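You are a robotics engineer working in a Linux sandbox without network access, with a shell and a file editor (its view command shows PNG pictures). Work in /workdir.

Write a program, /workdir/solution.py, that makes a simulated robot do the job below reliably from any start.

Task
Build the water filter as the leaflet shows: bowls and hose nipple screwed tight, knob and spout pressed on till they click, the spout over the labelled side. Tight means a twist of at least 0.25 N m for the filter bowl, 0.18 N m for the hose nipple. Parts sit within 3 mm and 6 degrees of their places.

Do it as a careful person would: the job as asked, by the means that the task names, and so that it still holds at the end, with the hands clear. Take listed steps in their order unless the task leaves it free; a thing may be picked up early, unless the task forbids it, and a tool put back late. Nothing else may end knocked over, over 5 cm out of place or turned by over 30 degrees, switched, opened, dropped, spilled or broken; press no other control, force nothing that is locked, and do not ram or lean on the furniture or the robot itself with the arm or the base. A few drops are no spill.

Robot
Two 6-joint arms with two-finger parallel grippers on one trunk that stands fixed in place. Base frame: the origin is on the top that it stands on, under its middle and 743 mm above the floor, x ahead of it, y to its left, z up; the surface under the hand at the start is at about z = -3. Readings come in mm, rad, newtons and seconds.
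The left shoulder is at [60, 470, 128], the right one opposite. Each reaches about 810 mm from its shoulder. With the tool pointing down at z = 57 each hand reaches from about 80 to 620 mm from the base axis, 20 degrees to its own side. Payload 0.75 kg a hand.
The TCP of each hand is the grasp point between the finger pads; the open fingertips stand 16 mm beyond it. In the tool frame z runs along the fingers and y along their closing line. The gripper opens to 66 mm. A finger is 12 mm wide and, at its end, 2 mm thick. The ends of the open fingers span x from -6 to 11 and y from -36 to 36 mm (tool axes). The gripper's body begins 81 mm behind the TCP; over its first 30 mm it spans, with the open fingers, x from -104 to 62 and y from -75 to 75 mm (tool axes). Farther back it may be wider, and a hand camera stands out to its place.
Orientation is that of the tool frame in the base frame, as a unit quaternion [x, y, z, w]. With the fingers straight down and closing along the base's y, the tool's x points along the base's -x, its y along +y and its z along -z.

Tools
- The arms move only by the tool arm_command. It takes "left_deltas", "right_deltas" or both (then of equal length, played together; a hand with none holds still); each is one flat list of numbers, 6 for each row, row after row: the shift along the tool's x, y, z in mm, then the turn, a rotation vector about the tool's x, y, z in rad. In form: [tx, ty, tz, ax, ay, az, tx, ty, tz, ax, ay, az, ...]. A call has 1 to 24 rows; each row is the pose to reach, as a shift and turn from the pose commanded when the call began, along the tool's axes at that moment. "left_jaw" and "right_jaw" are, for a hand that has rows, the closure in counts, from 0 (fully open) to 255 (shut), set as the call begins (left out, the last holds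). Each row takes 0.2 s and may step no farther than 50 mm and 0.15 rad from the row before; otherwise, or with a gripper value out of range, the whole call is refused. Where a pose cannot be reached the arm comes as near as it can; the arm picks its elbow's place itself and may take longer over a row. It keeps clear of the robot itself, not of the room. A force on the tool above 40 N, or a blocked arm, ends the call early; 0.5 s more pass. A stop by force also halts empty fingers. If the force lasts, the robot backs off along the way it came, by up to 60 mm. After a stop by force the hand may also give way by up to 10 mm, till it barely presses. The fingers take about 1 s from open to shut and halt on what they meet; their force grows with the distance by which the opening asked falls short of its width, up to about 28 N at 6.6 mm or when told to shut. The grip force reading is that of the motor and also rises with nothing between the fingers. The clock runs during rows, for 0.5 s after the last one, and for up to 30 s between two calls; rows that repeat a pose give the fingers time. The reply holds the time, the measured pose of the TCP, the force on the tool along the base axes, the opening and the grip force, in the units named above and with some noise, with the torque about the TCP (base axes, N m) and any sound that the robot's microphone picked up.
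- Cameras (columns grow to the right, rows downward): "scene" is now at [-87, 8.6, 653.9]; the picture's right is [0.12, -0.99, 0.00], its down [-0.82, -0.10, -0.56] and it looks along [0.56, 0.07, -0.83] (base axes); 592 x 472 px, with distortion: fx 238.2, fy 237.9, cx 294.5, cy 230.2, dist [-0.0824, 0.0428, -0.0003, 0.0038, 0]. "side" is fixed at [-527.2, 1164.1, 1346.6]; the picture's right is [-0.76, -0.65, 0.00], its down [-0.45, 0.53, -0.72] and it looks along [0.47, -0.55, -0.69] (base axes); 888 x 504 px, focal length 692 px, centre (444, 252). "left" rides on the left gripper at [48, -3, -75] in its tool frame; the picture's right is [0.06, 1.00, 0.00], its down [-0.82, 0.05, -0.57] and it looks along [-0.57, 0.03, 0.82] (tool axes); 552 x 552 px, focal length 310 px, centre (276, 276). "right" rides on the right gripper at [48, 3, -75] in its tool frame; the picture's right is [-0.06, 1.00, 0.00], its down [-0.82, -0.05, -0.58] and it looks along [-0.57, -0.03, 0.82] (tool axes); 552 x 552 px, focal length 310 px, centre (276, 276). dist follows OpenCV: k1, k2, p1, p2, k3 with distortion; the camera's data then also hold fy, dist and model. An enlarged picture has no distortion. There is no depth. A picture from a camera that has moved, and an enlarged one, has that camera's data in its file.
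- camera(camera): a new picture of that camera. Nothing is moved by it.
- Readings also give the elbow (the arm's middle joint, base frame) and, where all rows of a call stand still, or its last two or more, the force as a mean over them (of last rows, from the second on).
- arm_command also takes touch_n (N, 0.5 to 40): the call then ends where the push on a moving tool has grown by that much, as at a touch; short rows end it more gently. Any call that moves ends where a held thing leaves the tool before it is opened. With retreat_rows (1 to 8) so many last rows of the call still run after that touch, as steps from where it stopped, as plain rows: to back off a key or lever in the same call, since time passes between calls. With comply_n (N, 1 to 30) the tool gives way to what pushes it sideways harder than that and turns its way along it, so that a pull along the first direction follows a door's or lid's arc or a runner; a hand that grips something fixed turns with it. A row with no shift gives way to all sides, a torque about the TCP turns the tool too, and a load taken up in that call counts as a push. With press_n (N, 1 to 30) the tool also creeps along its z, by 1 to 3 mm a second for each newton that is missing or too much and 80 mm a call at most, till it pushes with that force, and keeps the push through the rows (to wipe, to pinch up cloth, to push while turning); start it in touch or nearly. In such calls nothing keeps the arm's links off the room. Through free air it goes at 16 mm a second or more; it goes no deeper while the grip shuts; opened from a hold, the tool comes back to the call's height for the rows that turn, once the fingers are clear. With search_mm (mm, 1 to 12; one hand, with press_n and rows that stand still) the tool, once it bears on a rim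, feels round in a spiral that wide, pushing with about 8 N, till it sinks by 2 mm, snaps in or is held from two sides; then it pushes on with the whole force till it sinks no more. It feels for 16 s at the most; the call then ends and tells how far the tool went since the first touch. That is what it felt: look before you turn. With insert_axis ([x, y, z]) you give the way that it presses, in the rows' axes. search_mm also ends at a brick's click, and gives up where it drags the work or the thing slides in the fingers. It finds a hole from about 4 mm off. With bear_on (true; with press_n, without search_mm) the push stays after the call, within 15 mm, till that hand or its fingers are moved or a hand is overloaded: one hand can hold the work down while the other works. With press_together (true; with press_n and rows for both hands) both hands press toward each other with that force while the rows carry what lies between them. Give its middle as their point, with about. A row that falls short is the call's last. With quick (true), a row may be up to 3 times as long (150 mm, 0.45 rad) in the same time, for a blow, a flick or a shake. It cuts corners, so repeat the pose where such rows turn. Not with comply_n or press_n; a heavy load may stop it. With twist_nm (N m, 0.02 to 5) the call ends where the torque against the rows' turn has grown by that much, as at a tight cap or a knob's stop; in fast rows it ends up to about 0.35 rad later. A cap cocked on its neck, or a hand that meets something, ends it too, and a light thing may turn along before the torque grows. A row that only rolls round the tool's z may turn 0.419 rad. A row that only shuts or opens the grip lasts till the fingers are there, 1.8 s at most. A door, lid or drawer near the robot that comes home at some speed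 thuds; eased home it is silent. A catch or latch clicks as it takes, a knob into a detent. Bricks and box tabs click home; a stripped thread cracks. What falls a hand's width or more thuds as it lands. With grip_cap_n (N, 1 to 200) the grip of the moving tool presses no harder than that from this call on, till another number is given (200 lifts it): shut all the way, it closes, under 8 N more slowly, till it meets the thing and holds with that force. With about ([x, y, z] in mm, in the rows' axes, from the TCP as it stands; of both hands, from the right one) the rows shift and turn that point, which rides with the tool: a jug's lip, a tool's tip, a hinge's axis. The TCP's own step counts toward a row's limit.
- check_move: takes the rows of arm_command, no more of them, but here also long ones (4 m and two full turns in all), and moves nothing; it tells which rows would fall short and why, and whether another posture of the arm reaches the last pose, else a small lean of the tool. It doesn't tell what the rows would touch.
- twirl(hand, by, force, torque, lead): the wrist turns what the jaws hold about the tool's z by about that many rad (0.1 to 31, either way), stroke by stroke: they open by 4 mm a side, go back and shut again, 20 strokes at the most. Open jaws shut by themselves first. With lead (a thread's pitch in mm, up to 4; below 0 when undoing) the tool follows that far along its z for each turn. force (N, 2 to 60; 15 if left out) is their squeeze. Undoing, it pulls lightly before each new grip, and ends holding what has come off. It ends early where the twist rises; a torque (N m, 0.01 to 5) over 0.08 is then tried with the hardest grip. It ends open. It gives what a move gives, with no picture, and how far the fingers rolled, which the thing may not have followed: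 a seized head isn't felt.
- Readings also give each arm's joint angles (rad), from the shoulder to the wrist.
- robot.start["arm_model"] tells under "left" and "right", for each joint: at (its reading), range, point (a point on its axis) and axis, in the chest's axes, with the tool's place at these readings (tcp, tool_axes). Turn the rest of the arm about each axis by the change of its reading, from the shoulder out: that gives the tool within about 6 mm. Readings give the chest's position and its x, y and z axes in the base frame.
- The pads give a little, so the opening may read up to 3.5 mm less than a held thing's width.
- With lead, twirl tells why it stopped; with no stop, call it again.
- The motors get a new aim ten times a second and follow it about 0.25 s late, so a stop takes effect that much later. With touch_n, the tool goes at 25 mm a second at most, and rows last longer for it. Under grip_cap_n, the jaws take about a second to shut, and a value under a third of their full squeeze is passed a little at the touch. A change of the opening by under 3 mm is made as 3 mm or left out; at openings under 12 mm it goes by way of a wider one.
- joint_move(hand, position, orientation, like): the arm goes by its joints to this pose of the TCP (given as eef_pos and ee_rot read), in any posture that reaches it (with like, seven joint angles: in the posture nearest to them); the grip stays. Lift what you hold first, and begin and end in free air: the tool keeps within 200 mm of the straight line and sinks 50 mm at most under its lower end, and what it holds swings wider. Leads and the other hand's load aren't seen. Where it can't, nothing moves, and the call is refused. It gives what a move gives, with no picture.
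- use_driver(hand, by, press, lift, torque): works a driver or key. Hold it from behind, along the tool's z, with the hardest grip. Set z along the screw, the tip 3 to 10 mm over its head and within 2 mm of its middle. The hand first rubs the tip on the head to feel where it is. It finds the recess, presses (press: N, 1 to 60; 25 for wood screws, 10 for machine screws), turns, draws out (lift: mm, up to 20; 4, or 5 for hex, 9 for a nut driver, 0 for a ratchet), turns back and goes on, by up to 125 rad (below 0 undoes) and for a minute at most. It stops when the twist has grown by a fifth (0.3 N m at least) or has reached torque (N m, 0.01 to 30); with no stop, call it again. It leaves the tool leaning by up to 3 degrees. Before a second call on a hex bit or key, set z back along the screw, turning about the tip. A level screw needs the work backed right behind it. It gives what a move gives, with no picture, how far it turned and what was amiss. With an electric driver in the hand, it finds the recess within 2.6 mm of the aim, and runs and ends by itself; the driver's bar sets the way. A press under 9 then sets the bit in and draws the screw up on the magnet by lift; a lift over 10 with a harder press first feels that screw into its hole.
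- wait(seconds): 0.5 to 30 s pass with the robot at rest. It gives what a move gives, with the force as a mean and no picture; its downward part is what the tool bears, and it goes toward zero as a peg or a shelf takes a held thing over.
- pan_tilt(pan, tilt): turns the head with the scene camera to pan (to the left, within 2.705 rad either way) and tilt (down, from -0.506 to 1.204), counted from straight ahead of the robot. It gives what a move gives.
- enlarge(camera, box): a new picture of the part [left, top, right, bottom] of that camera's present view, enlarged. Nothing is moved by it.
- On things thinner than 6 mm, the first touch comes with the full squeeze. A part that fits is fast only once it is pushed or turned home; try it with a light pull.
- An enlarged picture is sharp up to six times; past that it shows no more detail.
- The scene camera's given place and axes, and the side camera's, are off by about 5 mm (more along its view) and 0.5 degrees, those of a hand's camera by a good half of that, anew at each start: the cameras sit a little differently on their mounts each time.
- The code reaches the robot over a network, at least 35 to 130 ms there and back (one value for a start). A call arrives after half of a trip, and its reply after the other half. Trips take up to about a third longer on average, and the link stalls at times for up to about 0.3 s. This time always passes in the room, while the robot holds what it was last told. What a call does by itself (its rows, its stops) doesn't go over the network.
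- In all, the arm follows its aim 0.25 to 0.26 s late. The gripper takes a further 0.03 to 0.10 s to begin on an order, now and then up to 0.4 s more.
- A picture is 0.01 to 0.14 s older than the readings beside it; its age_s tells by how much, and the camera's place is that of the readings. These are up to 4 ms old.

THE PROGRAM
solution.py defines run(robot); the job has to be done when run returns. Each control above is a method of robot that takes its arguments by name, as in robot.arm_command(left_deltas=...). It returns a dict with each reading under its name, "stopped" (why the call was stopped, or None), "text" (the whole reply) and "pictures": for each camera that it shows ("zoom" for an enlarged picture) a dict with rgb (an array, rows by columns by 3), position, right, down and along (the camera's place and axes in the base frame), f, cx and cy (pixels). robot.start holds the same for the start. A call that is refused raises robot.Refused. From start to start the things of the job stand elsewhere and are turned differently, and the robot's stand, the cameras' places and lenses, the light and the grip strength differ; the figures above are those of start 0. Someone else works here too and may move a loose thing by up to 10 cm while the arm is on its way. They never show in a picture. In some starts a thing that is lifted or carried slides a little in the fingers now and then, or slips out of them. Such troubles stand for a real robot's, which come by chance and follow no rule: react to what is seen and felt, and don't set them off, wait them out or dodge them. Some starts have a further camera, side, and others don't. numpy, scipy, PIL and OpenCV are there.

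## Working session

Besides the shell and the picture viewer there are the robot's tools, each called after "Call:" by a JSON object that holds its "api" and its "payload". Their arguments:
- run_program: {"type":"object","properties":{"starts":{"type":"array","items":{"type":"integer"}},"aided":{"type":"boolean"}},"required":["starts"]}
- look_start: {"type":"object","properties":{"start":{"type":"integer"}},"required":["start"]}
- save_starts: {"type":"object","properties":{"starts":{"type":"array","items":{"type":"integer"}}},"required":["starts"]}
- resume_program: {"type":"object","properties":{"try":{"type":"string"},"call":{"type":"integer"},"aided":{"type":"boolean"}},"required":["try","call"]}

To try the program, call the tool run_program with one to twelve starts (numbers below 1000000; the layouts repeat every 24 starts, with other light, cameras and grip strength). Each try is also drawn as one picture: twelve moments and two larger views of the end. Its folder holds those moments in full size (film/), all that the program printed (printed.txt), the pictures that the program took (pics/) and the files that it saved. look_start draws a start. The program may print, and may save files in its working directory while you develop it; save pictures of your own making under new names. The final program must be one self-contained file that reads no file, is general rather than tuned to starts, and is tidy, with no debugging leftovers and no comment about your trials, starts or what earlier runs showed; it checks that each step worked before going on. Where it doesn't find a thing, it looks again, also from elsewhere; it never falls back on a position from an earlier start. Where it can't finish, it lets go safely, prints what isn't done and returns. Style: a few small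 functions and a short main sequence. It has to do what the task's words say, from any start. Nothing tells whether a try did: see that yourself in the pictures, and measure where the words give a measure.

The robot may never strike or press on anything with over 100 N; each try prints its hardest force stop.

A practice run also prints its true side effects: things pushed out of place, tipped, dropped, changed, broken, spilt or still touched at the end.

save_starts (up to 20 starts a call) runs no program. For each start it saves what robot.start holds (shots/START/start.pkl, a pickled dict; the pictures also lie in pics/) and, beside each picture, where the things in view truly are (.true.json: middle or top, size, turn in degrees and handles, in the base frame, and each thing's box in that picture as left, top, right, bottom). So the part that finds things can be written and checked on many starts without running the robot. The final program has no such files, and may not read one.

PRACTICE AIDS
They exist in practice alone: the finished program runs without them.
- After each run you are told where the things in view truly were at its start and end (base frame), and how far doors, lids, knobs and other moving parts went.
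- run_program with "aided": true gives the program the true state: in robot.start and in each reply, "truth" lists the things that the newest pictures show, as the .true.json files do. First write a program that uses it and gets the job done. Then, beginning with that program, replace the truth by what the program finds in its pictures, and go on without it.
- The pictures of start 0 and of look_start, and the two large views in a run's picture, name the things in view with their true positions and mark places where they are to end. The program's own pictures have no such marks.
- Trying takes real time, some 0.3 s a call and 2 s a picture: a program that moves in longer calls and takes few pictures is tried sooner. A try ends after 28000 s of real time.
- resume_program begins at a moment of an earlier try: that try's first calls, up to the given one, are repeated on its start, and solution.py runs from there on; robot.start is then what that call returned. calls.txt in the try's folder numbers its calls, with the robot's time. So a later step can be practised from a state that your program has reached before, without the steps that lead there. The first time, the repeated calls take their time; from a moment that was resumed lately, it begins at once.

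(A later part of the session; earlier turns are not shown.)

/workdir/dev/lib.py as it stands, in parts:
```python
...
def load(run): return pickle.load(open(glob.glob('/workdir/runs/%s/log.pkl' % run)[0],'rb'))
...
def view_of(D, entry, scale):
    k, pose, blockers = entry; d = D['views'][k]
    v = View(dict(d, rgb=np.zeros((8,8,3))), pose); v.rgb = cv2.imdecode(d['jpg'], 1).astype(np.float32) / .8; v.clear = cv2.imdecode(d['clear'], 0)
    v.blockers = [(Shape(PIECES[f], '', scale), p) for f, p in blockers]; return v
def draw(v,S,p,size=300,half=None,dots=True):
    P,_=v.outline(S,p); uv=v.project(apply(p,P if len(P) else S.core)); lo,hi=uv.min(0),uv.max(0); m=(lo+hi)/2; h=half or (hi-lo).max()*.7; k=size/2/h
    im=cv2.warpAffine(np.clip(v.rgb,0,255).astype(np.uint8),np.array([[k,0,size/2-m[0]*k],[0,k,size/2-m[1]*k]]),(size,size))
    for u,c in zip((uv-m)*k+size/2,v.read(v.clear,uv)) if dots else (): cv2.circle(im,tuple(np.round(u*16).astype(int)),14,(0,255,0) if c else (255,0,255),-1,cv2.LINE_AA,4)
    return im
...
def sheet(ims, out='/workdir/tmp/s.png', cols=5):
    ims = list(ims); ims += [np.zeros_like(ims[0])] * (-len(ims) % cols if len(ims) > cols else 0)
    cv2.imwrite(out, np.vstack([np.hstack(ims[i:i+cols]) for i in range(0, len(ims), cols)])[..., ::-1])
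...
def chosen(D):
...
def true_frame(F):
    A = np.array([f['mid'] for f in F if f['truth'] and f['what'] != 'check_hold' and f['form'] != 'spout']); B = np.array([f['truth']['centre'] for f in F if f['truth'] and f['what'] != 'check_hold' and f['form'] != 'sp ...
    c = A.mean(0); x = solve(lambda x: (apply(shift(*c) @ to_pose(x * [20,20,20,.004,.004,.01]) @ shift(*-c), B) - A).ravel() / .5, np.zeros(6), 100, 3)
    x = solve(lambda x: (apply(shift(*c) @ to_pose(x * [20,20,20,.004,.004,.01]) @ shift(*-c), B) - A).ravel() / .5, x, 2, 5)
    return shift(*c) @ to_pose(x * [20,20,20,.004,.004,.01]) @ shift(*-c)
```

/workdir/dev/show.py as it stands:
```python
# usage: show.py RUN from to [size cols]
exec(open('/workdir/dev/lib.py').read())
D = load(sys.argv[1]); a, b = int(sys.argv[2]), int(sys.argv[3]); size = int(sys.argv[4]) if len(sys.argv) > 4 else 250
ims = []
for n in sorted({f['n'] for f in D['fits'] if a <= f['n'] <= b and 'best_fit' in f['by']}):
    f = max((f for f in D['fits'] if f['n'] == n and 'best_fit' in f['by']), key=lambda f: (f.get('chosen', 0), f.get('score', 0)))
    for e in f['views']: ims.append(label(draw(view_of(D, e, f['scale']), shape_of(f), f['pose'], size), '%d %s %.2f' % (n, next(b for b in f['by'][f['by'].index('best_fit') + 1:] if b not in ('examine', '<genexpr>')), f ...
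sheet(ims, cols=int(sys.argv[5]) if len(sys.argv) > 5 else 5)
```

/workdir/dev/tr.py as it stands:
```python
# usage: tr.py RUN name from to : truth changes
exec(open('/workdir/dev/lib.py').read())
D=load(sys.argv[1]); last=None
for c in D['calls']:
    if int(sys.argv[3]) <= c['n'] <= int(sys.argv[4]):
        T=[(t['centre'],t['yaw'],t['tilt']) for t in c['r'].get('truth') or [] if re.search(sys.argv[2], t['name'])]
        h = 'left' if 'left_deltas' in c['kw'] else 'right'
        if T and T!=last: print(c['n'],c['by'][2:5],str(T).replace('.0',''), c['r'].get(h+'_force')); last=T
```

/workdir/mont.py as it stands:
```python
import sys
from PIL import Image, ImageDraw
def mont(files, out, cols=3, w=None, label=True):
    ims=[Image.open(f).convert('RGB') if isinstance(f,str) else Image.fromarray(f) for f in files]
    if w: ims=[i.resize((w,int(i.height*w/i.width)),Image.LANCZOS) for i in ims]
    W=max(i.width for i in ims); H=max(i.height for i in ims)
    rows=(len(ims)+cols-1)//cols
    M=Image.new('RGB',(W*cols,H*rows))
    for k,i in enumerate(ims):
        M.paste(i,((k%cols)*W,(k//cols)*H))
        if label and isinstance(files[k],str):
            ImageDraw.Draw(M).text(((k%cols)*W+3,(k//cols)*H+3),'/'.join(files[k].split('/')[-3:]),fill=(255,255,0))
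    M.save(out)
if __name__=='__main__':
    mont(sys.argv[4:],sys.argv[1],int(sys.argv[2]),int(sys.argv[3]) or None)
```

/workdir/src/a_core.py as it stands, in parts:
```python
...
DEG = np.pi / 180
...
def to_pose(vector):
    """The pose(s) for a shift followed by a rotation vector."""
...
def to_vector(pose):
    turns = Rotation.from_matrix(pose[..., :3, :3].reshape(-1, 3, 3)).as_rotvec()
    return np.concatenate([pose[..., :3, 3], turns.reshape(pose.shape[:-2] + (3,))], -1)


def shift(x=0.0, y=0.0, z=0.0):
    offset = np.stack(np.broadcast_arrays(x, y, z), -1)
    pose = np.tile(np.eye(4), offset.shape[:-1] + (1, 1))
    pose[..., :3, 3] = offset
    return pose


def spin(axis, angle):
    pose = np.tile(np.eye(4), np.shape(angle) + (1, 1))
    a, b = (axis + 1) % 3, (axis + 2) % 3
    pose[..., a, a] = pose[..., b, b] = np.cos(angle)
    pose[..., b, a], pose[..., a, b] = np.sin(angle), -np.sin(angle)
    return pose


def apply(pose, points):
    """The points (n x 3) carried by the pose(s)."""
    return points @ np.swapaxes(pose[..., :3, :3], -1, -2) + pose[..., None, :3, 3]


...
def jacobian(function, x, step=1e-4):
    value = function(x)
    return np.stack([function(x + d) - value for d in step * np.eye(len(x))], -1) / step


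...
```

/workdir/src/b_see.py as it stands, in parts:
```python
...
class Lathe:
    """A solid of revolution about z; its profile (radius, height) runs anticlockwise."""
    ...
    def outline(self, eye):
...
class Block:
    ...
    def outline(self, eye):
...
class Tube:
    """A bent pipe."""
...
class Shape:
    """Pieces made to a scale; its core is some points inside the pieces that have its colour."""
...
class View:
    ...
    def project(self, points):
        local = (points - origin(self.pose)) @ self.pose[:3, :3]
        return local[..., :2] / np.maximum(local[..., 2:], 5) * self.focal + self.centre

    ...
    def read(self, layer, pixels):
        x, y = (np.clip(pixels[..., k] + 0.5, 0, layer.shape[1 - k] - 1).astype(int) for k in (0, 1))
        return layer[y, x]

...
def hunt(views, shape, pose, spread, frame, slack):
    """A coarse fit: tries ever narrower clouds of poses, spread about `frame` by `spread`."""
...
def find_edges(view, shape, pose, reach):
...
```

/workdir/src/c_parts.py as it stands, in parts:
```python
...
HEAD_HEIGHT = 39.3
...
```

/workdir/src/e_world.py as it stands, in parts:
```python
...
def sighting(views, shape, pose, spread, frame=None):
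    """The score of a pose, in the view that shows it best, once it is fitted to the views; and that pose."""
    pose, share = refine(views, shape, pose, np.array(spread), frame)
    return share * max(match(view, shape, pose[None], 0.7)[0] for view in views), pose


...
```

Call:
{"api": "run_program", "payload": {"starts": [0,25,26,27,28,29,31,34], "aided": true}}

```text
start 0: the program ran to its end; ended at 1182 s after 937 calls; force stops 0; side effects: none; picture: runs/019_start0/film.png
truly, at the start (base frame, mm): rubber seal middle [242.0, 575.0, 16.0], turned -91.0 degrees; sediment cartridge middle [477.0, 290.0, 50.0], turned -60.0 degrees; end plug middle [95.0, -93.0, 11.0], turned -56.0 degrees; rubber seal middle [241.0, 495.0, 16.0], turned -91.0 degrees; carbon cartridge middle [475.0, 401.0, 50.0], turned -105.0 degrees; end plug middle [423.0, -52.0, 11.0], turned -90.0 degrees; rubber seal middle [239.0, 414.0, 16.0], turned -91.0 degrees; clay cartridge middle [412.0, 197.0, 50.0], turned -95.0 degrees; end plug middle [290.0, -177.0, 11.0], turned -107.0 degrees; inlet sieve middle [418.0, 310.0, 12.0], turned -73.0 degrees; filter bowl middle [416.0, 57.0, 72.0], turned -60.0 degrees; filter bowl middle [510.0, -7.0, 72.0], turned -99.0 degrees; filter bowl middle [425.0, -155.0, 72.0], turned -55.0 degrees; hose nipple middle [345.0, 463.0, 21.0], turned -108.0 degrees; filter tap knob middle [119.0, -180.0, 9.0], turned -65.0 degrees; filter spout middle [307.0, -303.0, 107.0], turned -87.0 degrees
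truly, at the end (base frame, mm): rubber seal middle [303.0, 204.0, 38.0], turned 40.0 degrees; sediment cartridge middle [306.0, 204.0, 89.0], turned -79.0 degrees; end plug middle [306.0, 204.0, 146.0], turned -22.0 degrees; rubber seal middle [291.0, 2.0, 38.0], turned -156.0 degrees; carbon cartridge middle [298.0, 104.0, 89.0], turned -154.0 degrees; end plug middle [291.0, 2.0, 145.0], turned -92.0 degrees; rubber seal middle [297.0, 105.0, 38.0], turned -157.0 degrees; clay cartridge middle [291.0, 3.0, 89.0], turned -114.0 degrees; end plug middle [298.0, 104.0, 144.0], turned -35.0 degrees; inlet sieve middle [311.0, 287.0, 56.0], turned -78.0 degrees; filter bowl middle [305.0, 204.0, 114.0], turned -99.0 degrees; filter bowl middle [298.0, 104.0, 114.0], turned -166.0 degrees; filter bowl middle [292.0, 3.0, 114.0], turned -64.0 degrees; hose nipple middle [311.0, 287.0, 71.0], turned -114.0 degrees; filter tap knob middle [312.0, -86.0, 57.0], turned -174.0 degrees; filter spout middle [298.0, -290.0, 106.0], turned -83.0 degrees
 place)
    ~~~^^^^^^^^^^^^^^^^^^
  File "solution.py", line 1632, in wrapped
    out = inner(*a, **k)
  File "solution.py", line 1603, in fit
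    raise Trouble('gave up')
<run_path>.Trouble: gave up

fitted 15, real 1570 s, cpu 185

start 25: the program ran to its end; ended at 1242 s after 926 calls; force stops 0; side effects: none; picture: runs/019_start25/film.png
truly, at the start (base frame, mm): rubber seal middle [204.0, 449.0, 16.0], turned -101.0 degrees; sediment cartridge middle [445.0, 196.0, 50.0], turned -84.0 degrees; end plug middle [158.0, -170.0, 12.0], turned -129.0 degrees; rubber seal middle [190.0, 378.0, 16.0], turned -101.0 degrees; carbon cartridge middle [434.0, 345.0, 50.0], turned -87.0 degrees; end plug middle [171.0, -258.0, 12.0], turned -122.0 degrees; rubber seal middle [176.0, 307.0, 16.0], turned -101.0 degrees; clay cartridge middle [437.0, 90.0, 50.0], turned -63.0 degrees; end plug middle [332.0, -246.0, 12.0], turned -93.0 degrees; inlet sieve middle [339.0, 311.0, 13.0], turned -97.0 degrees; filter bowl middle [411.0, -118.0, 70.0], turned -98.0 degrees; filter bowl middle [531.0, -155.0, 70.0], turned -95.0 degrees; filter bowl middle [416.0, -238.0, 70.0], turned -122.0 degrees; hose nipple middle [461.0, 280.0, 21.0], turned -61.0 degrees; filter tap knob middle [298.0, -308.0, 10.0], turned -69.0 degrees; filter spout middle [378.0, -430.0, 104.0], turned -102.0 degrees
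truly, at the end (base frame, mm): rubber seal middle [283.0, -87.0, 37.0], turned 77.0 degrees; sediment cartridge middle [287.0, 108.0, 86.0], turned -100.0 degrees; end plug middle [287.0, 107.0, 140.0], turned -114.0 degrees; rubber seal middle [285.0, 11.0, 37.0], turned 169.0 degrees; carbon cartridge middle [285.0, 10.0, 86.0], turned -132.0 degrees; end plug middle [285.0, 11.0, 141.0], turned 176.0 degrees; rubber seal middle [286.0, 107.0, 37.0], turned 34.0 degrees; clay cartridge middle [283.0, -85.0, 86.0], turned -93.0 degrees; end plug middle [283.0, -85.0, 140.0], turned 87.0 degrees; inlet sieve middle [289.0, 187.0, 55.0], turned -134.0 degrees; filter bowl middle [287.0, 108.0, 111.0], turned -21.0 degrees; filter bowl middle [285.0, 11.0, 111.0], turned 58.0 degrees; filter bowl middle [283.0, -86.0, 111.0], turned 31.0 degrees; hose nipple middle [289.0, 187.0, 70.0], turned 145.0 degrees; filter tap knob middle [307.0, -170.0, 56.0], turned -131.0 degrees; filter spout middle [374.0, -425.0, 103.0], turned -96.0 degrees
 place)
    ~~~^^^^^^^^^^^^^^^^^^
  File "solution.py", line 1632, in wrapped
    out = inner(*a, **k)
  File "solution.py", line 1603, in fit
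    raise Trouble('gave up')
<run_path>.Trouble: gave up

fitted 15, real 1532 s, cpu 182

start 26: the program ran to its end; ended at 647 s after 521 calls; force stops 0; side effects: none; picture: runs/019_start26/film.png
truly, at the start (base frame, mm): rubber seal middle [151.0, 343.0, 9.0], turned -62.0 degrees; sediment cartridge middle [403.0, 149.0, 41.0], turned -92.0 degrees; end plug middle [119.0, -352.0, 4.0], turned -120.0 degrees; rubber seal middle [185.0, 279.0, 9.0], turned -62.0 degrees; carbon cartridge middle [396.0, 238.0, 41.0], turned -92.0 degrees; end plug middle [204.0, -365.0, 4.0], turned -105.0 degrees; rubber seal middle [219.0, 215.0, 9.0], turned -62.0 degrees; clay cartridge middle [393.0, -13.0, 41.0], turned -86.0 degrees; end plug middle [395.0, -277.0, 4.0], turned -83.0 degrees; inlet sieve middle [364.0, 96.0, 5.0], turned -93.0 degrees; filter bowl middle [471.0, -164.0, 61.0], turned -76.0 degrees; filter bowl middle [481.0, -270.0, 61.0], turned -101.0 degrees; filter bowl middle [448.0, -369.0, 61.0], turned -83.0 degrees; hose nipple middle [332.0, 251.0, 14.0], turned -80.0 degrees; filter tap knob middle [270.0, -449.0, 3.0], turned -120.0 degrees; filter spout middle [257.0, -550.0, 93.0], turned -65.0 degrees
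truly, at the end (base frame, mm): rubber seal middle [275.0, -172.0, 30.0], turned 178.0 degrees; sediment cartridge middle [272.0, 14.0, 76.0], turned -121.0 degrees; end plug middle [114.0, -359.0, 4.0], turned -124.0 degrees; rubber seal middle [275.0, -80.0, 30.0], turned 155.0 degrees; carbon cartridge middle [274.0, -80.0, 76.0], turned -121.0 degrees; end plug middle [272.0, 14.0, 128.0], turned 151.0 degrees; rubber seal middle [273.0, 13.0, 29.0], turned -166.0 degrees; clay cartridge middle [276.0, -172.0, 76.0], turned -85.0 degrees; end plug middle [275.0, -80.0, 128.0], turned 22.0 degrees; inlet sieve middle [272.0, 89.0, 46.0], turned 42.0 degrees; filter bowl middle [471.0, -164.0, 61.0], turned -76.0 degrees; filter bowl middle [481.0, -270.0, 61.0], turned -101.0 degrees; filter bowl middle [448.0, -369.0, 61.0], turned -83.0 degrees; hose nipple middle [272.0, 89.0, 60.0], turned -8.0 degrees; filter tap knob middle [270.0, -449.0, 3.0], turned -120.0 degrees; filter spout middle [257.0, -550.0, 93.0], turned -65.0 degrees
 place)
    ~~~^^^^^^^^^^^^^^^^^^
  File "solution.py", line 1632, in wrapped
    out = inner(*a, **k)
  File "solution.py", line 1603, in fit
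    raise Trouble('gave up')
<run_path>.Trouble: gave up

fitted 10, real 814 s, cpu 135

start 27: the program ran to its end; ended at 1113 s after 860 calls; force stops 0; side effects: none; picture: runs/019_start27/film.png
truly, at the start (base frame, mm): rubber seal middle [196.0, 560.0, 18.0], turned -76.0 degrees; sediment cartridge middle [423.0, 387.0, 51.0], turned -93.0 degrees; end plug middle [103.0, -75.0, 12.0], turned -71.0 degrees; rubber seal middle [213.0, 492.0, 18.0], turned -76.0 degrees; carbon cartridge middle [415.0, 459.0, 51.0], turned -85.0 degrees; end plug middle [203.0, -160.0, 12.0], turned -102.0 degrees; rubber seal middle [230.0, 423.0, 18.0], turned -76.0 degrees; clay cartridge middle [398.0, 150.0, 51.0], turned -119.0 degrees; end plug middle [291.0, -197.0, 12.0], turned -97.0 degrees; inlet sieve middle [295.0, 365.0, 13.0], turned -88.0 degrees; filter bowl middle [400.0, -20.0, 72.0], turned -87.0 degrees; filter bowl middle [432.0, -125.0, 72.0], turned -97.0 degrees; filter bowl middle [447.0, -216.0, 72.0], turned -103.0 degrees; hose nipple middle [322.0, 449.0, 22.0], turned -62.0 degrees; filter tap knob middle [208.0, -226.0, 10.0], turned -65.0 degrees; filter spout middle [381.0, -302.0, 106.0], turned -127.0 degrees
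truly, at the end (base frame, mm): rubber seal middle [284.0, 103.0, 38.0], turned -169.0 degrees; sediment cartridge middle [287.0, 202.0, 88.0], turned -96.0 degrees; end plug middle [288.0, 202.0, 144.0], turned -44.0 degrees; rubber seal middle [278.0, 4.0, 38.0], turned 178.0 degrees; carbon cartridge middle [283.0, 104.0, 88.0], turned -132.0 degrees; end plug middle [283.0, 105.0, 144.0], turned -73.0 degrees; rubber seal middle [287.0, 203.0, 38.0], turned -138.0 degrees; clay cartridge middle [278.0, 6.0, 88.0], turned -137.0 degrees; end plug middle [278.0, 6.0, 144.0], turned -40.0 degrees; inlet sieve middle [292.0, 284.0, 57.0], turned -92.0 degrees; filter bowl middle [288.0, 202.0, 113.0], turned -125.0 degrees; filter bowl middle [283.0, 104.0, 113.0], turned -75.0 degrees; filter bowl middle [278.0, 5.0, 113.0], turned -128.0 degrees; hose nipple middle [292.0, 283.0, 71.0], turned -153.0 degrees; filter tap knob middle [300.0, -81.0, 57.0], turned 179.0 degrees; filter spout middle [376.0, -305.0, 105.0], turned -120.0 degrees
 place)
    ~~~^^^^^^^^^^^^^^^^^^
  File "solution.py", line 1632, in wrapped
    out = inner(*a, **k)
  File "solution.py", line 1603, in fit
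    raise Trouble('gave up')
<run_path>.Trouble: gave up

fitted 15, real 1389 s, cpu 178

start 28: the program ran to its end; ended at 1080 s after 856 calls; force stops 0; side effects: none; picture: runs/019_start28/film.png
truly, at the start (base frame, mm): rubber seal middle [266.0, 589.0, 16.0], turned -93.0 degrees; sediment cartridge middle [481.0, 284.0, 52.0], turned -56.0 degrees; end plug middle [81.0, -110.0, 12.0], turned -65.0 degrees; rubber seal middle [262.0, 510.0, 16.0], turned -93.0 degrees; carbon cartridge middle [480.0, 373.0, 52.0], turned -67.0 degrees; end plug middle [172.0, -151.0, 12.0], turned -121.0 degrees; rubber seal middle [258.0, 432.0, 16.0], turned -93.0 degrees; clay cartridge middle [398.0, 233.0, 52.0], turned -97.0 degrees; end plug middle [401.0, -176.0, 12.0], turned -85.0 degrees; inlet sieve middle [416.0, 338.0, 13.0], turned -73.0 degrees; filter bowl middle [469.0, 46.0, 73.0], turned -117.0 degrees; filter bowl middle [445.0, -96.0, 73.0], turned -68.0 degrees; filter bowl middle [495.0, -191.0, 73.0], turned -87.0 degrees; hose nipple middle [405.0, 434.0, 22.0], turned -92.0 degrees; filter tap knob middle [245.0, -200.0, 10.0], turned -102.0 degrees; filter spout middle [322.0, -333.0, 109.0], turned -121.0 degrees
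truly, at the end (base frame, mm): rubber seal middle [295.0, 180.0, 39.0], turned -138.0 degrees; sediment cartridge middle [295.0, 180.0, 90.0], turned -53.0 degrees; end plug middle [295.0, 180.0, 148.0], turned -16.0 degrees; rubber seal middle [299.0, 78.0, 39.0], turned -160.0 degrees; carbon cartridge middle [296.0, 79.0, 90.0], turned -82.0 degrees; end plug middle [297.0, 78.0, 147.0], turned -108.0 degrees; rubber seal middle [302.0, -22.0, 39.0], turned -153.0 degrees; clay cartridge middle [302.0, -23.0, 90.0], turned -125.0 degrees; end plug middle [302.0, -23.0, 148.0], turned -23.0 degrees; inlet sieve middle [291.0, 263.0, 58.0], turned -103.0 degrees; filter bowl middle [294.0, 180.0, 116.0], turned -120.0 degrees; filter bowl middle [297.0, 78.0, 116.0], turned -55.0 degrees; filter bowl middle [495.0, -191.0, 73.0], turned -87.0 degrees; hose nipple middle [291.0, 264.0, 73.0], turned 42.0 degrees; filter tap knob middle [245.0, -200.0, 10.0], turned -102.0 degrees; filter spout middle [322.0, -333.0, 109.0], turned -121.0 degrees
 place)
    ~~~^^^^^^^^^^^^^^^^^^
  File "solution.py", line 1632, in wrapped
    out = inner(*a, **k)
  File "solution.py", line 1603, in fit
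    raise Trouble('gave up')
<run_path>.Trouble: gave up

fitted 12, real 1324 s, cpu 162

start 29: the program ran to its end; ended at 1074 s after 850 calls; force stops 0; side effects: none; picture: runs/019_start29/film.png
truly, at the start (base frame, mm): rubber seal middle [208.0, 581.0, 15.0], turned -93.0 degrees; sediment cartridge middle [404.0, 409.0, 45.0], turned -94.0 degrees; end plug middle [149.0, 26.0, 9.0], turned -112.0 degrees; rubber seal middle [205.0, 506.0, 15.0], turned -93.0 degrees; carbon cartridge middle [421.0, 491.0, 45.0], turned -101.0 degrees; end plug middle [236.0, -157.0, 9.0], turned -98.0 degrees; rubber seal middle [201.0, 431.0, 15.0], turned -93.0 degrees; clay cartridge middle [408.0, 276.0, 45.0], turned -70.0 degrees; end plug middle [281.0, -88.0, 9.0], turned -94.0 degrees; inlet sieve middle [394.0, 356.0, 10.0], turned -79.0 degrees; filter bowl middle [384.0, 133.0, 64.0], turned -93.0 degrees; filter bowl middle [425.0, -22.0, 64.0], turned -116.0 degrees; filter bowl middle [516.0, -32.0, 64.0], turned -86.0 degrees; hose nipple middle [354.0, 501.0, 18.0], turned -66.0 degrees; filter tap knob middle [296.0, -163.0, 7.0], turned -53.0 degrees; filter spout middle [289.0, -279.0, 96.0], turned -62.0 degrees
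truly, at the end (base frame, mm): rubber seal middle [266.0, 248.0, 33.0], turned -135.0 degrees; sediment cartridge middle [265.0, 249.0, 79.0], turned -123.0 degrees; end plug middle [264.0, 249.0, 131.0], turned -81.0 degrees; rubber seal middle [266.0, 157.0, 33.0], turned -77.0 degrees; carbon cartridge middle [266.0, 158.0, 79.0], turned -163.0 degrees; end plug middle [267.0, 66.0, 130.0], turned -146.0 degrees; rubber seal middle [267.0, 67.0, 33.0], turned -155.0 degrees; clay cartridge middle [267.0, 66.0, 79.0], turned -102.0 degrees; end plug middle [266.0, 158.0, 131.0], turned -63.0 degrees; inlet sieve middle [262.0, 325.0, 50.0], turned -3.0 degrees; filter bowl middle [264.0, 249.0, 103.0], turned 178.0 degrees; filter bowl middle [266.0, 158.0, 103.0], turned 171.0 degrees; filter bowl middle [268.0, 66.0, 103.0], turned -145.0 degrees; hose nipple middle [263.0, 324.0, 64.0], turned 34.0 degrees; filter tap knob middle [293.0, -12.0, 51.0], turned -127.0 degrees; filter spout middle [286.0, -279.0, 95.0], turned -52.0 degrees
 place)
    ~~~^^^^^^^^^^^^^^^^^^
  File "solution.py", line 1632, in wrapped
    out = inner(*a, **k)
  File "solution.py", line 1603, in fit
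    raise Trouble('gave up')
<run_path>.Trouble: gave up

fitted 15, real 1417 s, cpu 174

start 31: the program ran to its end; ended at 703 s after 414 calls; force stops 0; side effects: none; picture: runs/019_start31/film.png
truly, at the start (base frame, mm): rubber seal middle [269.0, 560.0, 9.0], turned -95.0 degrees; sediment cartridge middle [412.0, 349.0, 42.0], turned -121.0 degrees; end plug middle [161.0, -63.0, 4.0], turned -59.0 degrees; rubber seal middle [262.0, 486.0, 9.0], turned -95.0 degrees; carbon cartridge middle [488.0, 339.0, 42.0], turned -99.0 degrees; end plug middle [397.0, -83.0, 4.0], turned -108.0 degrees; rubber seal middle [255.0, 411.0, 9.0], turned -95.0 degrees; clay cartridge middle [423.0, 253.0, 42.0], turned -108.0 degrees; end plug middle [344.0, -166.0, 4.0], turned -92.0 degrees; inlet sieve middle [345.0, 357.0, 5.0], turned -90.0 degrees; filter bowl middle [477.0, 96.0, 62.0], turned -128.0 degrees; filter bowl middle [477.0, -33.0, 62.0], turned -104.0 degrees; filter bowl middle [457.0, -176.0, 62.0], turned -110.0 degrees; hose nipple middle [372.0, 434.0, 14.0], turned -121.0 degrees; filter tap knob middle [366.0, -219.0, 3.0], turned -84.0 degrees; filter spout middle [324.0, -317.0, 95.0], turned -60.0 degrees
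truly, at the end (base frame, mm): rubber seal middle [269.0, 560.0, 9.0], turned -95.0 degrees; sediment cartridge middle [412.0, 349.0, 42.0], turned -121.0 degrees; end plug middle [161.0, -63.0, 4.0], turned -59.0 degrees; rubber seal middle [262.0, 486.0, 9.0], turned -95.0 degrees; carbon cartridge middle [488.0, 339.0, 42.0], turned -99.0 degrees; end plug middle [397.0, -83.0, 4.0], turned -108.0 degrees; rubber seal middle [255.0, 411.0, 9.0], turned -95.0 degrees; clay cartridge middle [423.0, 253.0, 42.0], turned -108.0 degrees; end plug middle [344.0, -166.0, 4.0], turned -92.0 degrees; inlet sieve middle [336.0, 270.0, 47.0], turned 86.0 degrees; filter bowl middle [477.0, 96.0, 62.0], turned -128.0 degrees; filter bowl middle [477.0, -33.0, 62.0], turned -104.0 degrees; filter bowl middle [457.0, -176.0, 62.0], turned -110.0 degrees; hose nipple middle [336.0, 270.0, 61.0], turned 141.0 degrees; filter tap knob middle [366.0, -219.0, 3.0], turned -84.0 degrees; filter spout middle [324.0, -317.0, 95.0], turned -60.0 degrees
 place)
    ~~~^^^^^^^^^^^^^^^^^^
  File "solution.py", line 1632, in wrapped
    out = inner(*a, **k)
  File "solution.py", line 1603, in fit
    raise Trouble('gave up')
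<run_path>.Trouble: gave up

fitted 1, real 640 s, cpu 96

start 34: the program ran to its end; ended at 1534 s after 1197 calls; force stops 0; side effects: none; picture: runs/019_start34/film.png
truly, at the start (base frame, mm): rubber seal middle [273.0, 530.0, 11.0], turned -101.0 degrees; sediment cartridge middle [433.0, 330.0, 46.0], turned -106.0 degrees; end plug middle [143.0, -60.0, 7.0], turned -104.0 degrees; rubber seal middle [258.0, 454.0, 11.0], turned -101.0 degrees; carbon cartridge middle [488.0, 393.0, 46.0], turned -104.0 degrees; end plug middle [275.0, -188.0, 7.0], turned -116.0 degrees; rubber seal middle [244.0, 379.0, 11.0], turned -101.0 degrees; clay cartridge middle [437.0, 245.0, 46.0], turned -120.0 degrees; end plug middle [378.0, -194.0, 7.0], turned -78.0 degrees; inlet sieve middle [356.0, 365.0, 8.0], turned -125.0 degrees; filter bowl middle [433.0, 74.0, 68.0], turned -95.0 degrees; filter bowl middle [422.0, -112.0, 68.0], turned -102.0 degrees; filter bowl middle [461.0, -222.0, 68.0], turned -96.0 degrees; hose nipple middle [355.0, 467.0, 17.0], turned -79.0 degrees; filter tap knob middle [139.0, -149.0, 5.0], turned -113.0 degrees; filter spout middle [397.0, -374.0, 103.0], turned -78.0 degrees
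truly, at the end (base frame, mm): rubber seal middle [300.0, -11.0, 34.0], turned -166.0 degrees; sediment cartridge middle [318.0, 188.0, 84.0], turned -142.0 degrees; end plug middle [318.0, 187.0, 141.0], turned -76.0 degrees; rubber seal middle [309.0, 89.0, 34.0], turned -151.0 degrees; carbon cartridge middle [310.0, 88.0, 84.0], turned -155.0 degrees; end plug middle [310.0, 88.0, 141.0], turned 133.0 degrees; rubber seal middle [317.0, 187.0, 34.0], turned -152.0 degrees; clay cartridge middle [300.0, -11.0, 84.0], turned -155.0 degrees; end plug middle [299.0, -11.0, 140.0], turned 18.0 degrees; inlet sieve middle [325.0, 269.0, 52.0], turned -146.0 degrees; filter bowl middle [318.0, 188.0, 110.0], turned -159.0 degrees; filter bowl middle [309.0, 88.0, 110.0], turned -84.0 degrees; filter bowl middle [301.0, -12.0, 110.0], turned -61.0 degrees; hose nipple middle [325.0, 270.0, 67.0], turned 140.0 degrees; filter tap knob middle [319.0, -100.0, 53.0], turned 139.0 degrees; filter spout middle [387.0, -354.0, 102.0], turned -75.0 degrees
 place)
    ~~~^^^^^^^^^^^^^^^^^^
  File "solution.py", line 1632, in wrapped
    out = inner(*a, **k)
  File "solution.py", line 1603, in fit
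    raise Trouble('gave up')
<run_path>.Trouble: gave up

fitted 15, real 2411 s, cpu 215
```

```bash
cd /workdir && for r in 0 25 26 27 28 29 31 34; do echo == $r; ./lg 019_start$r TROUBLE | grep -v "gave up" | sed -e "s/'//g" -e 's/TROUBLE //' -e 's/, fit, run.*//' | cut -c1-130; done; ./lg 019_start0 | awk '/STEP 14 /{f=1} f' | cut -c1-150
```

```text
== 0
[741 967s] the left arm was stopped: stopped in row 1 (left hand): the held thing left the tool;
[816 1054s] the knob is not in its place [inspect, bring
[883 1125s] the spout has moved [grasp, move, bring
[905 1149s] the spout is not in the hand [check_grip, grasp, move, bring
[926 1174s] the spout is not in the hand [check_grip, grasp, move, bring
== 25
[428 610s] the plug is not where it should be [examine, grasp, move, bring
[541 750s] the bowl is not where it should be [examine, grasp, move, bring
[881 1190s] the spout has moved [grasp, move, bring
[897 1210s] the spout is not where it should be [examine, grasp, move, bring
[916 1234s] the spout is not in the hand [check_grip, grasp, move, bring
== 26
[495 624s] the plug is not where it should be [examine, grasp, move, bring
[505 629s] no plug is within reach [choose, bring
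[513 629s] no plug is within reach [choose, bring
== 27
[390 535s] the plug is not in the hand [check_grip, grasp, move, bring
[735 978s] the knob is not where it should be [examine, grasp, move, bring
[809 1062s] the spout is not in the hand [check_grip, grasp, move, bring
[830 1083s] the spout is not where it should be [examine, grasp, move, bring
[850 1106s] the spout is not in the hand [check_grip, grasp, move, bring
== 28
[203 304s] the nipple does not get tight [screw, fasten
[673 824s] the bowl is not where it should be [examine, grasp, move, bring
[696 852s] the bowl is not where it should be [examine, grasp, move, bring
[846 1073s] the bowl is not where it should be [examine, inspect, screw, fasten
== 29
[316 443s] the left arm was stopped: stopped in row 5 (left hand): the held thing left the tool;
[797 1016s] the spout is not in the hand [check_grip, grasp, move, bring
[818 1041s] the spout is not in the hand [check_grip, grasp, move, bring
[839 1065s] the spout is not in the hand [check_grip, grasp, move, bring
== 31
[200 346s] the nipple is not where it should be [examine, inspect, screw, fasten
[303 521s] the nipple is not where it should be [examine, inspect, screw, fasten
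[404 695s] the nipple is not where it should be [examine, inspect, screw, fasten
== 34
[350 474s] the fingers do not get round the plug [grasp, move, bring
[694 896s] the bowl does not get tight [screw, fasten
[760 980s] the bowl is not where it should be [examine, grasp, move, bring
[783 1007s] the bowl is not where it should be [examine, grasp, move, bring
[1047 1347s] the bowl does not get tight [screw, fasten
[1143 1473s] the spout is not in the hand [check_grip, grasp, move, bring
[1165 1499s] the spout is not in the hand [check_grip, grasp, move, bring
[1186 1525s] the spout is not in the hand [check_grip, grasp, move, bring
[774 1008s] === STEP 14 knob
[774 1008s] take knob right [116.6 -176.8 -3.8] tilt -0.15
[777 1018s] see grasp knob r score 0.43 0.41 moved [-0.9 -0.4 -0. ] tilt [0. -0.] head [-159.5 -295.2 -39.3] gap 50.0
[779 1020s] see grasp knob r score 0.51 0.51 moved [-0.1 -0.2 0.2] tilt [-0. -0.1] head [-159.5 -295.4 -39.1] gap 50.0
[780 1022s] settle grasp 1 [-0.9 -0.2 0.2]
[787 1028s] settle grasp 6 [0.5 -0.3 -0.4]
[789 1029s] see grasp knob r score 0.57 0.46 moved [0.6 0.3 0. ] tilt [-0. -0.1] head [-159. -295.1 -39.1] gap 30.2
[793 1036s] see line_up knob r score 0.44 0.39 0.71 0.44 moved [0.1 0.4 1.6] tilt [-1.7 1.4] head [28.5 -189.1 35.7] gap 30.2
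[794 1036s] head line_up score 0.63 0.63 [-0.69 -0.15 0. ]
[803 1045s] settle line_up 8 [-0.4 0.3 -1.1]
[808 1048s] lowered [0.2 0.6 1.5] F [1.1, 0.8, 3.0]
[809 1049s] push 4 [-0.1 -0.1 0.5] F [-0.9, -1.5, 6.0]
[814 1054s] head inspect score 0.61 0.62 [-0.69 -0.16 0.01]
[816 1054s] see inspect knob r score 0.66 0.67 moved [2. 0.6 -0.3] tilt [-6. -0.7] head [28.4 -187.6 9.9] gap 49.2
[816 1054s] TROUBLE the knob is not in its place ['inspect', 'bring', 'fit', 'run', '<module>', '_run_code']
[826 1060s] take knob right [310.8 -83.3 45.4] tilt -0.15
[829 1069s] see grasp knob r score 0.67 0.69 moved [0.2 -0.3 -0.6] tilt [-6. -0.3] head [28.6 -187.9 9.3] gap 49.2
[832 1072s] see grasp knob r score 0.70 0.70 moved [0. 0.2 0. ] tilt [-6. -0.3] head [28.6 -187.7 9.3] gap 49.2
[834 1074s] settle grasp 2 [0.4 -0.7 0.1]
[840 1079s] settle grasp 5 [1. 0.7 -0.2]
[843 1080s] see grasp knob r score 0.65 0.63 moved [0.1 0.2 0. ] tilt [-6. -0.3] head [28.7 -187.5 9.3] gap 30.2
[847 1084s] see line_up knob r score 0.64 0.58 0.77 0.77 moved [0. 0.1 0. ] tilt [-0.2 0.1] head [29.3 -190.1 34.5] gap 30.2
[848 1084s] head line_up score 0.63 0.62 [-0.68 -0.15 -0. ]
[849 1086s] settle line_up 0 [-0.5 -0. -0.3]
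[854 1090s] lowered [1.3 0.6 0.1] F [1.2, 0.0, 4.4]
[859 1095s] head inspect score 0.62 0.62 [-0.68 -0.15 0. ]
[861 1095s] see inspect knob r score 0.66 0.65 moved [0.7 0.5 0.6] tilt [-1.4 1.1] head [27.2 -187.7 10.8] gap 49.2
[867 1107s] settle press 3 [-0.3 0.5 -0.9]
[869 1109s] push 6 [-0.3 -0.4 -0.4] F [-2.9, -3.3, 6.3]
[870 1109s] push 10 [-0.3 -0.3 -0.4] F [0.9, 1.2, 10.7]
[871 1110s] push 14 [-0.3 -0.5 -0.7] F [0.1, 0.8, 13.1]
[872 1111s] NEWS ['push', 'press_home', 'press', 'fasten'] None ['heard: snap']
[872 1111s] push 18 [-0.7 -1.2 -1.7] F [2.1, 3.3, 14.1]
[875 1114s] head inspect score 0.62 0.62 [-0.68 -0.16 0. ]
[877 1114s] see inspect knob r score 0.73 0.75 moved [1.1 0.7 -0.8] tilt [-1.5 -1.7] head [27.5 -187.5 8.4] gap 40.5
[877 1114s] === STEP 15 spout
[877 1114s] take spout right [341.4 -302.6 13.2] tilt 0.75
[880 1123s] see grasp spout r score 0.24 0.23 moved [0.5 -0.6 0.1] tilt [-2.9 0.5] head [75.2 -404.7 -22.2] gap 40.5
[883 1125s] see grasp spout r score 0.25 0.26 moved [-7.3 3.3 0.8] tilt [-1. 0.3] head [67.6 -402. -21.4] gap 28.5
[883 1125s] TROUBLE the spout has moved ['grasp', 'move', 'bring', 'fit', 'run', '<module>']
[893 1132s] take spout right [341.3 -302.5 13.3] tilt 0.75
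[896 1141s] see grasp spout r score 0.25 0.23 moved [0.4 -0.6 0.4] tilt [-3.1 0.6] head [75. -404.7 -21.8] gap 38.5
[899 1143s] see grasp spout r score 0.27 0.27 moved [-0.2 -0.1 0.1] tilt [-2.9 0.7] head [74.8 -404.8 -21.8] gap 28.5
[901 1145s] settle grasp 2 [-0.1 0.2 -1.1]
[904 1148s] settle grasp 2 [-0.4 -0.6 -0.6]
[905 1149s] TROUBLE the spout is not in the hand ['check_grip', 'grasp', 'move', 'bring', 'fit', 'run']
[916 1157s] take spout right [340. -296.8 12.2] tilt 0.75
[919 1166s] see grasp spout r score 0.24 0.25 moved [-5.1 2.7 2.8] tilt [-3.9 0. ] head [67.5 -396.2 -20.4] gap 40.0
[922 1169s] see grasp spout r score 0.29 0.23 moved [0.4 0.1 -0. ] tilt [-4.1 0.1] head [67.9 -396.1 -20.5] gap 28.0
[922 1169s] settle grasp 0 [-0.3 -0.2 0.5]
[925 1172s] settle grasp 2 [0.2 -0.2 0.6]
[926 1174s] TROUBLE the spout is not in the hand ['check_grip', 'grasp', 'move', 'bring', 'fit', 'run']
[937 1182s] TROUBLE gave up ['fit', 'run', '<module>', '_run_code', '_run_module_as_main']
<run_path>.Trouble: gave up
```

```bash
cd /workdir && python3 dev/show.py 019_start0 880 899 440 3; python3 dev/tr.py 019_start0 spout 870 926; python3 - <<'EOF'
exec(open('/workdir/dev/lib.py').read())
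for run,ns in (('0',(905,926)),('27',(809,850)),('29',(797,818,839)),('34',(1143,1165,1186))):
    D=load('019_start'+run); print(run, D['state']['scale'], [c['r']['right_opening'] for c in D['calls'] if c['n'] in ns])
EOF
```

```text
870 ['press_home', 'press', 'fasten'] [([307, -303, 107], -87, 2)] [0.9, 1.2, 10.7]
903 ['nudge', 'settle', 'grasp'] [([309, -304, 107], -85, 0)] [-5.8, -0.8, 0.1]
904 ['nudge', 'settle', 'grasp'] [([309, -303, 107], -85, 0)] [5.2, -0.2, 0.7]
905 ['grasp', 'move', 'bring'] [([307, -297, 107], -85, 0)] [2.4, -0.5, 0.9]
906 ['recover', 'fit', 'run'] [([304, -297, 107], -87, 2)] [-1.7, -0.5, 0.0]
907 ['travel', 'go', 'park'] [([302, -297, 106], -87, 4)] [-0.2, 0.0, -5.3]
926 ['grasp', 'move', 'bring'] [([301, -289, 107], -83, 1)] [-4.3, -1.2, 1.1]
0 0.9999966240874154 [0.0, 0.0]
27 0.9786740156049479 [23.2, 23.2]
29 0.9061872498906861 [0.0, 21.7, 21.5]
34 0.9922834778920275 [23.6, 0.0, 0.0]
```

View /workdir/tmp/s.png

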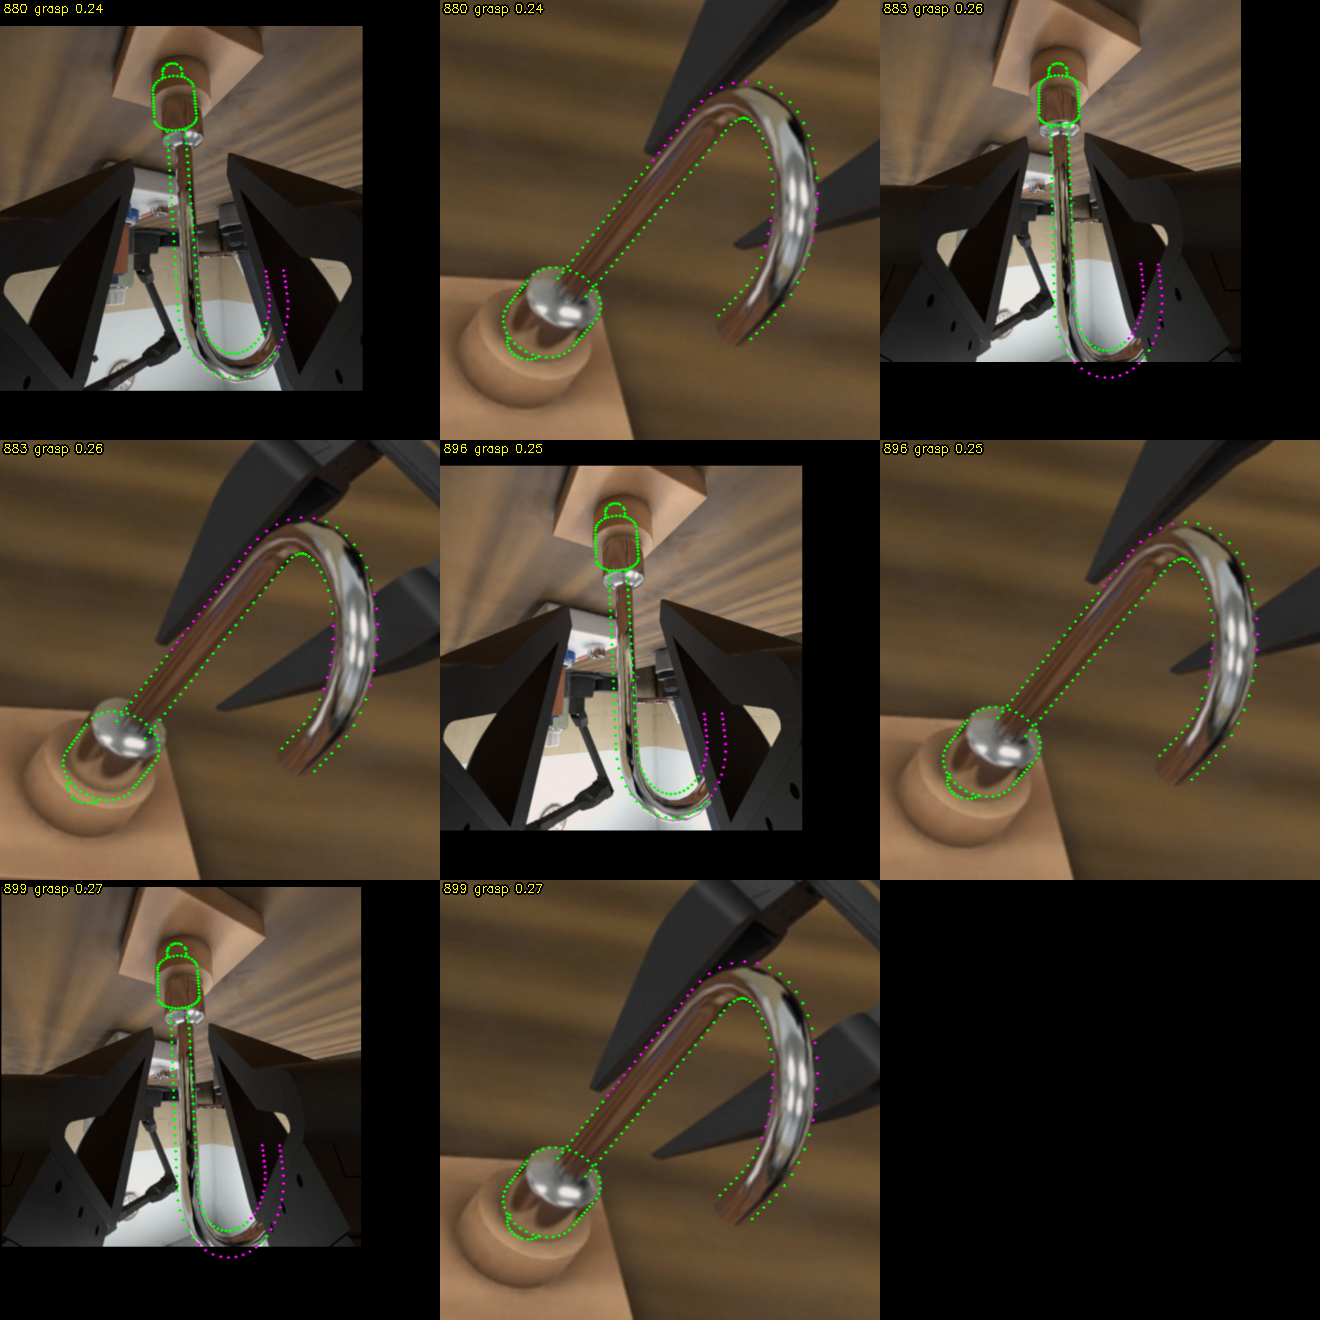

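```bash
cd /workdir && python3 - <<'EOF'
import json,glob
for f in glob.glob('shots/0/*scene*.true.json')+glob.glob('shots/0/pics/*scene*.true.json'):
    d=json.load(open(f)); d=d if isinstance(d,list) else d.get('things',d)
    for t in d:
        print(t['name'], t.get('size'), t.get('centre'))
EOF
cat > dev/fitspout.py <<'EOF'
exec(open('/workdir/dev/lib.py').read())
from scipy.spatial import cKDTree
def line(p): return ([(0, 0, z) for z in np.linspace(44, p[4] - 3, 25)] + [(p[5] - p[5] * np.cos(a), 0, p[4] + p[5] * np.sin(a)) for a in np.linspace(0, np.pi, 26)] + [(2 * p[5], 0, z) for z in np.linspace(p[4] - 4, p[4] - 14, 4)])
make = lambda p: [Lathe([(0, p[6]), (p[0], p[6]), (p[0], p[1]), (p[3], p[2]), (0, p[2])]), Tube(line(p), p[3])]
p0 = p = np.array([12.5, 36, 40, 5.3, 142, 32, 15])
G = []
for run in sys.argv[1:]:
    D = load(run); F = chosen(D); W = true_frame(F)
    for f in [f for f in F if f['form'] == 'spout' and f['truth']][:2]:
        s = f['scale']; c = apply(W, np.array([f['truth']['centre']], float))[0]
        R = spin(Z, (f['truth']['yaw'] - 90) * DEG) @ spin(Y, .038); pose = shift(*c) @ R @ shift(-28.4 * s, 0, -90.3 * s)
        table = D['state']['head'][2, 3] - HEAD_HEIGHT * s; pose[2, 3] = table + 20 * s
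        G.append([[view_of(D, e, s) for e in f['views']], s, pose, pose.copy(), table])
for g in G: g[2] = hunt(g[0], Shape(make(p), '', g[1]), g[2], np.array([2,2,1,.01,.01,.03]), g[2], 2)
for it, reach in enumerate((2, 1.5, 1.2, 1, .8, .6, .6)):
    A = []; b = []; sc = []
    for k, g in enumerate(G):
        V, s = g[:2]; S = Shape(make(p), '', s); g[2][2, 3] = g[3][2, 3]
        score, g[2] = sighting(V, S, g[2], [2,2,.05,.02,.02,.05]); sc.append(score)
        E = [find_edges(v, S, g[2], reach) for v in V]
        def res(x):
            pose = g[2] @ to_pose(x[-6:] * [1,1,1,.01,.01,.01]); out = []
            for v, e in zip(V, E):
                pts, ac = v.outline(Shape(make(p + x[:-6]), '', s), pose); uv = v.project(apply(pose, pts))
                out.append(((uv[cKDTree(pts).query(e.points)[1]] - e.pixels) * e.across).sum(1) / e.density)
            return np.concatenate(out)
        for v in V: v.blockers = []
        x0 = np.zeros(len(p) + 6); r = res(x0); J = jacobian(res, x0, 1e-3); ok = abs(J).max(1) < 8; r, J = r[ok], J[ok]
        w = 1 / np.sqrt(1 + (r / (.4 * reach)) ** 2) / .3
        row = np.zeros((len(r) + 1, len(p) + 6 * len(G))); row[:-1, :len(p)] = J[:, :-6] * w[:, None]; row[:-1, len(p) + 6*k:len(p) + 6*k + 6] = J[:, -6:] * w[:, None]; row[-1, len(p) + 6*k + 2] = 30
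        A.append(row); b.append(np.r_[-r * w, 30 * (g[3] - g[2])[2, 3]])
    A.append(np.eye(len(p), len(p) + 6 * len(G)) * 2); b.append((p0 - p) * 2)
    d = np.linalg.lstsq(np.vstack(A), np.concatenate(b), rcond=None)[0]; p = p + d[:len(p)]
    print(it, len(G), p, 'score', np.array(sc))
for g in G: print(to_vector(inv(g[3]) @ g[2]) / [1,1,1,DEG,DEG,DEG])
def crop(v, g): return draw(v, Shape(make(p)[:1], '', g[1]), g[2], 330)
sheet([crop(v, g) for g in G[1::2][:4] for v in g[0][:1]] + [draw(g[0][1], Shape(make(p), '', g[1]), g[2], 330) for g in G[1::2][:4]], cols=4)
EOF
python3 dev/fitspout.py 019_start0 019_start25 019_start27 019_start29 019_start34
```

```text
rubber seal [65.0, 65.0, 4.0] [242.0, 575.0, 16.0]
sediment cartridge [45.0, 45.0, 106.0] [477.0, 290.0, 50.0]
end plug [32.0, 32.0, 27.0] [95.0, -93.0, 11.0]
rubber seal [65.0, 65.0, 4.0] [241.0, 495.0, 16.0]
carbon cartridge [45.0, 45.0, 106.0] [475.0, 401.0, 50.0]
end plug [32.0, 32.0, 27.0] [423.0, -52.0, 11.0]
rubber seal [65.0, 65.0, 4.0] [239.0, 414.0, 16.0]
clay cartridge [45.0, 45.0, 106.0] [412.0, 197.0, 50.0]
end plug [32.0, 32.0, 27.0] [290.0, -177.0, 11.0]
inlet sieve [21.0, 21.0, 29.0] [418.0, 310.0, 12.0]
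filter bowl [66.0, 66.0, 149.0] [416.0, 57.0, 72.0]
filter bowl [66.0, 66.0, 149.0] [510.0, -7.0, 72.0]
filter bowl [66.0, 66.0, 149.0] [425.0, -155.0, 72.0]
hose nipple [32.0, 32.0, 47.0] [345.0, 463.0, 21.0]
filter tap knob [32.0, 32.0, 23.0] [119.0, -180.0, 9.0]
filter spout [26.0, 83.0, 178.0] [307.0, -303.0, 107.0]
0 10 [ 12.42  36.08  40.12   5.05 141.78  31.89  15.07] score [0.3  0.31 0.33 0.32 0.34 0.31 0.29 0.29 0.4  0.32]
1 10 [ 12.43  36.07  40.21   4.98 141.7   31.86  15.2 ] score [0.42 0.31 0.4  0.34 0.37 0.3  0.35 0.31 0.46 0.37]
2 10 [ 12.45  36.17  40.18   4.96 141.69  31.81  15.22] score [0.46 0.37 0.41 0.38 0.37 0.29 0.36 0.34 0.47 0.38]
3 10 [ 12.47  36.26  40.12   4.96 141.64  31.82  15.2 ] score [0.44 0.37 0.4  0.4  0.36 0.29 0.33 0.34 0.45 0.43]
4 10 [ 12.5   36.29  40.03   4.97 141.61  31.86  15.23] score [0.39 0.37 0.41 0.41 0.36 0.31 0.34 0.34 0.47 0.44]
5 10 [ 12.52  36.3   39.88   4.99 141.61  31.87  15.23] score [0.45 0.37 0.41 0.39 0.37 0.31 0.35 0.36 0.47 0.45]
6 10 [ 12.53  36.32  39.78   5.   141.62  31.86  15.24] score [0.49 0.37 0.4  0.42 0.38 0.32 0.36 0.37 0.47 0.4 ]
[ 3.17 -2.03  0.11 -0.05 -0.72  0.62]
[ 2.82 -2.15  0.11 -0.65 -0.94 -1.46]
[-0.42 -0.08 -0.03  0.36 -0.3   0.66]
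[-0.15  0.09 -0.02  0.82 -0.29  1.5 ]
[ 0.44  0.03  0.06 -0.04 -0.69  0.45]
[ 0.11 -0.01  0.01  0.05 -0.48  0.69]
[ 1.12 -2.93  0.03 -0.33 -0.55  0.01]
[ 0.98 -3.27  0.04 -0.87 -0.76 -0.9 ]
[-0.51  1.61 -0.04  0.94 -0.32  0.41]
[-0.71  1.58 -0.04  1.13 -0.11  0.9 ]
```

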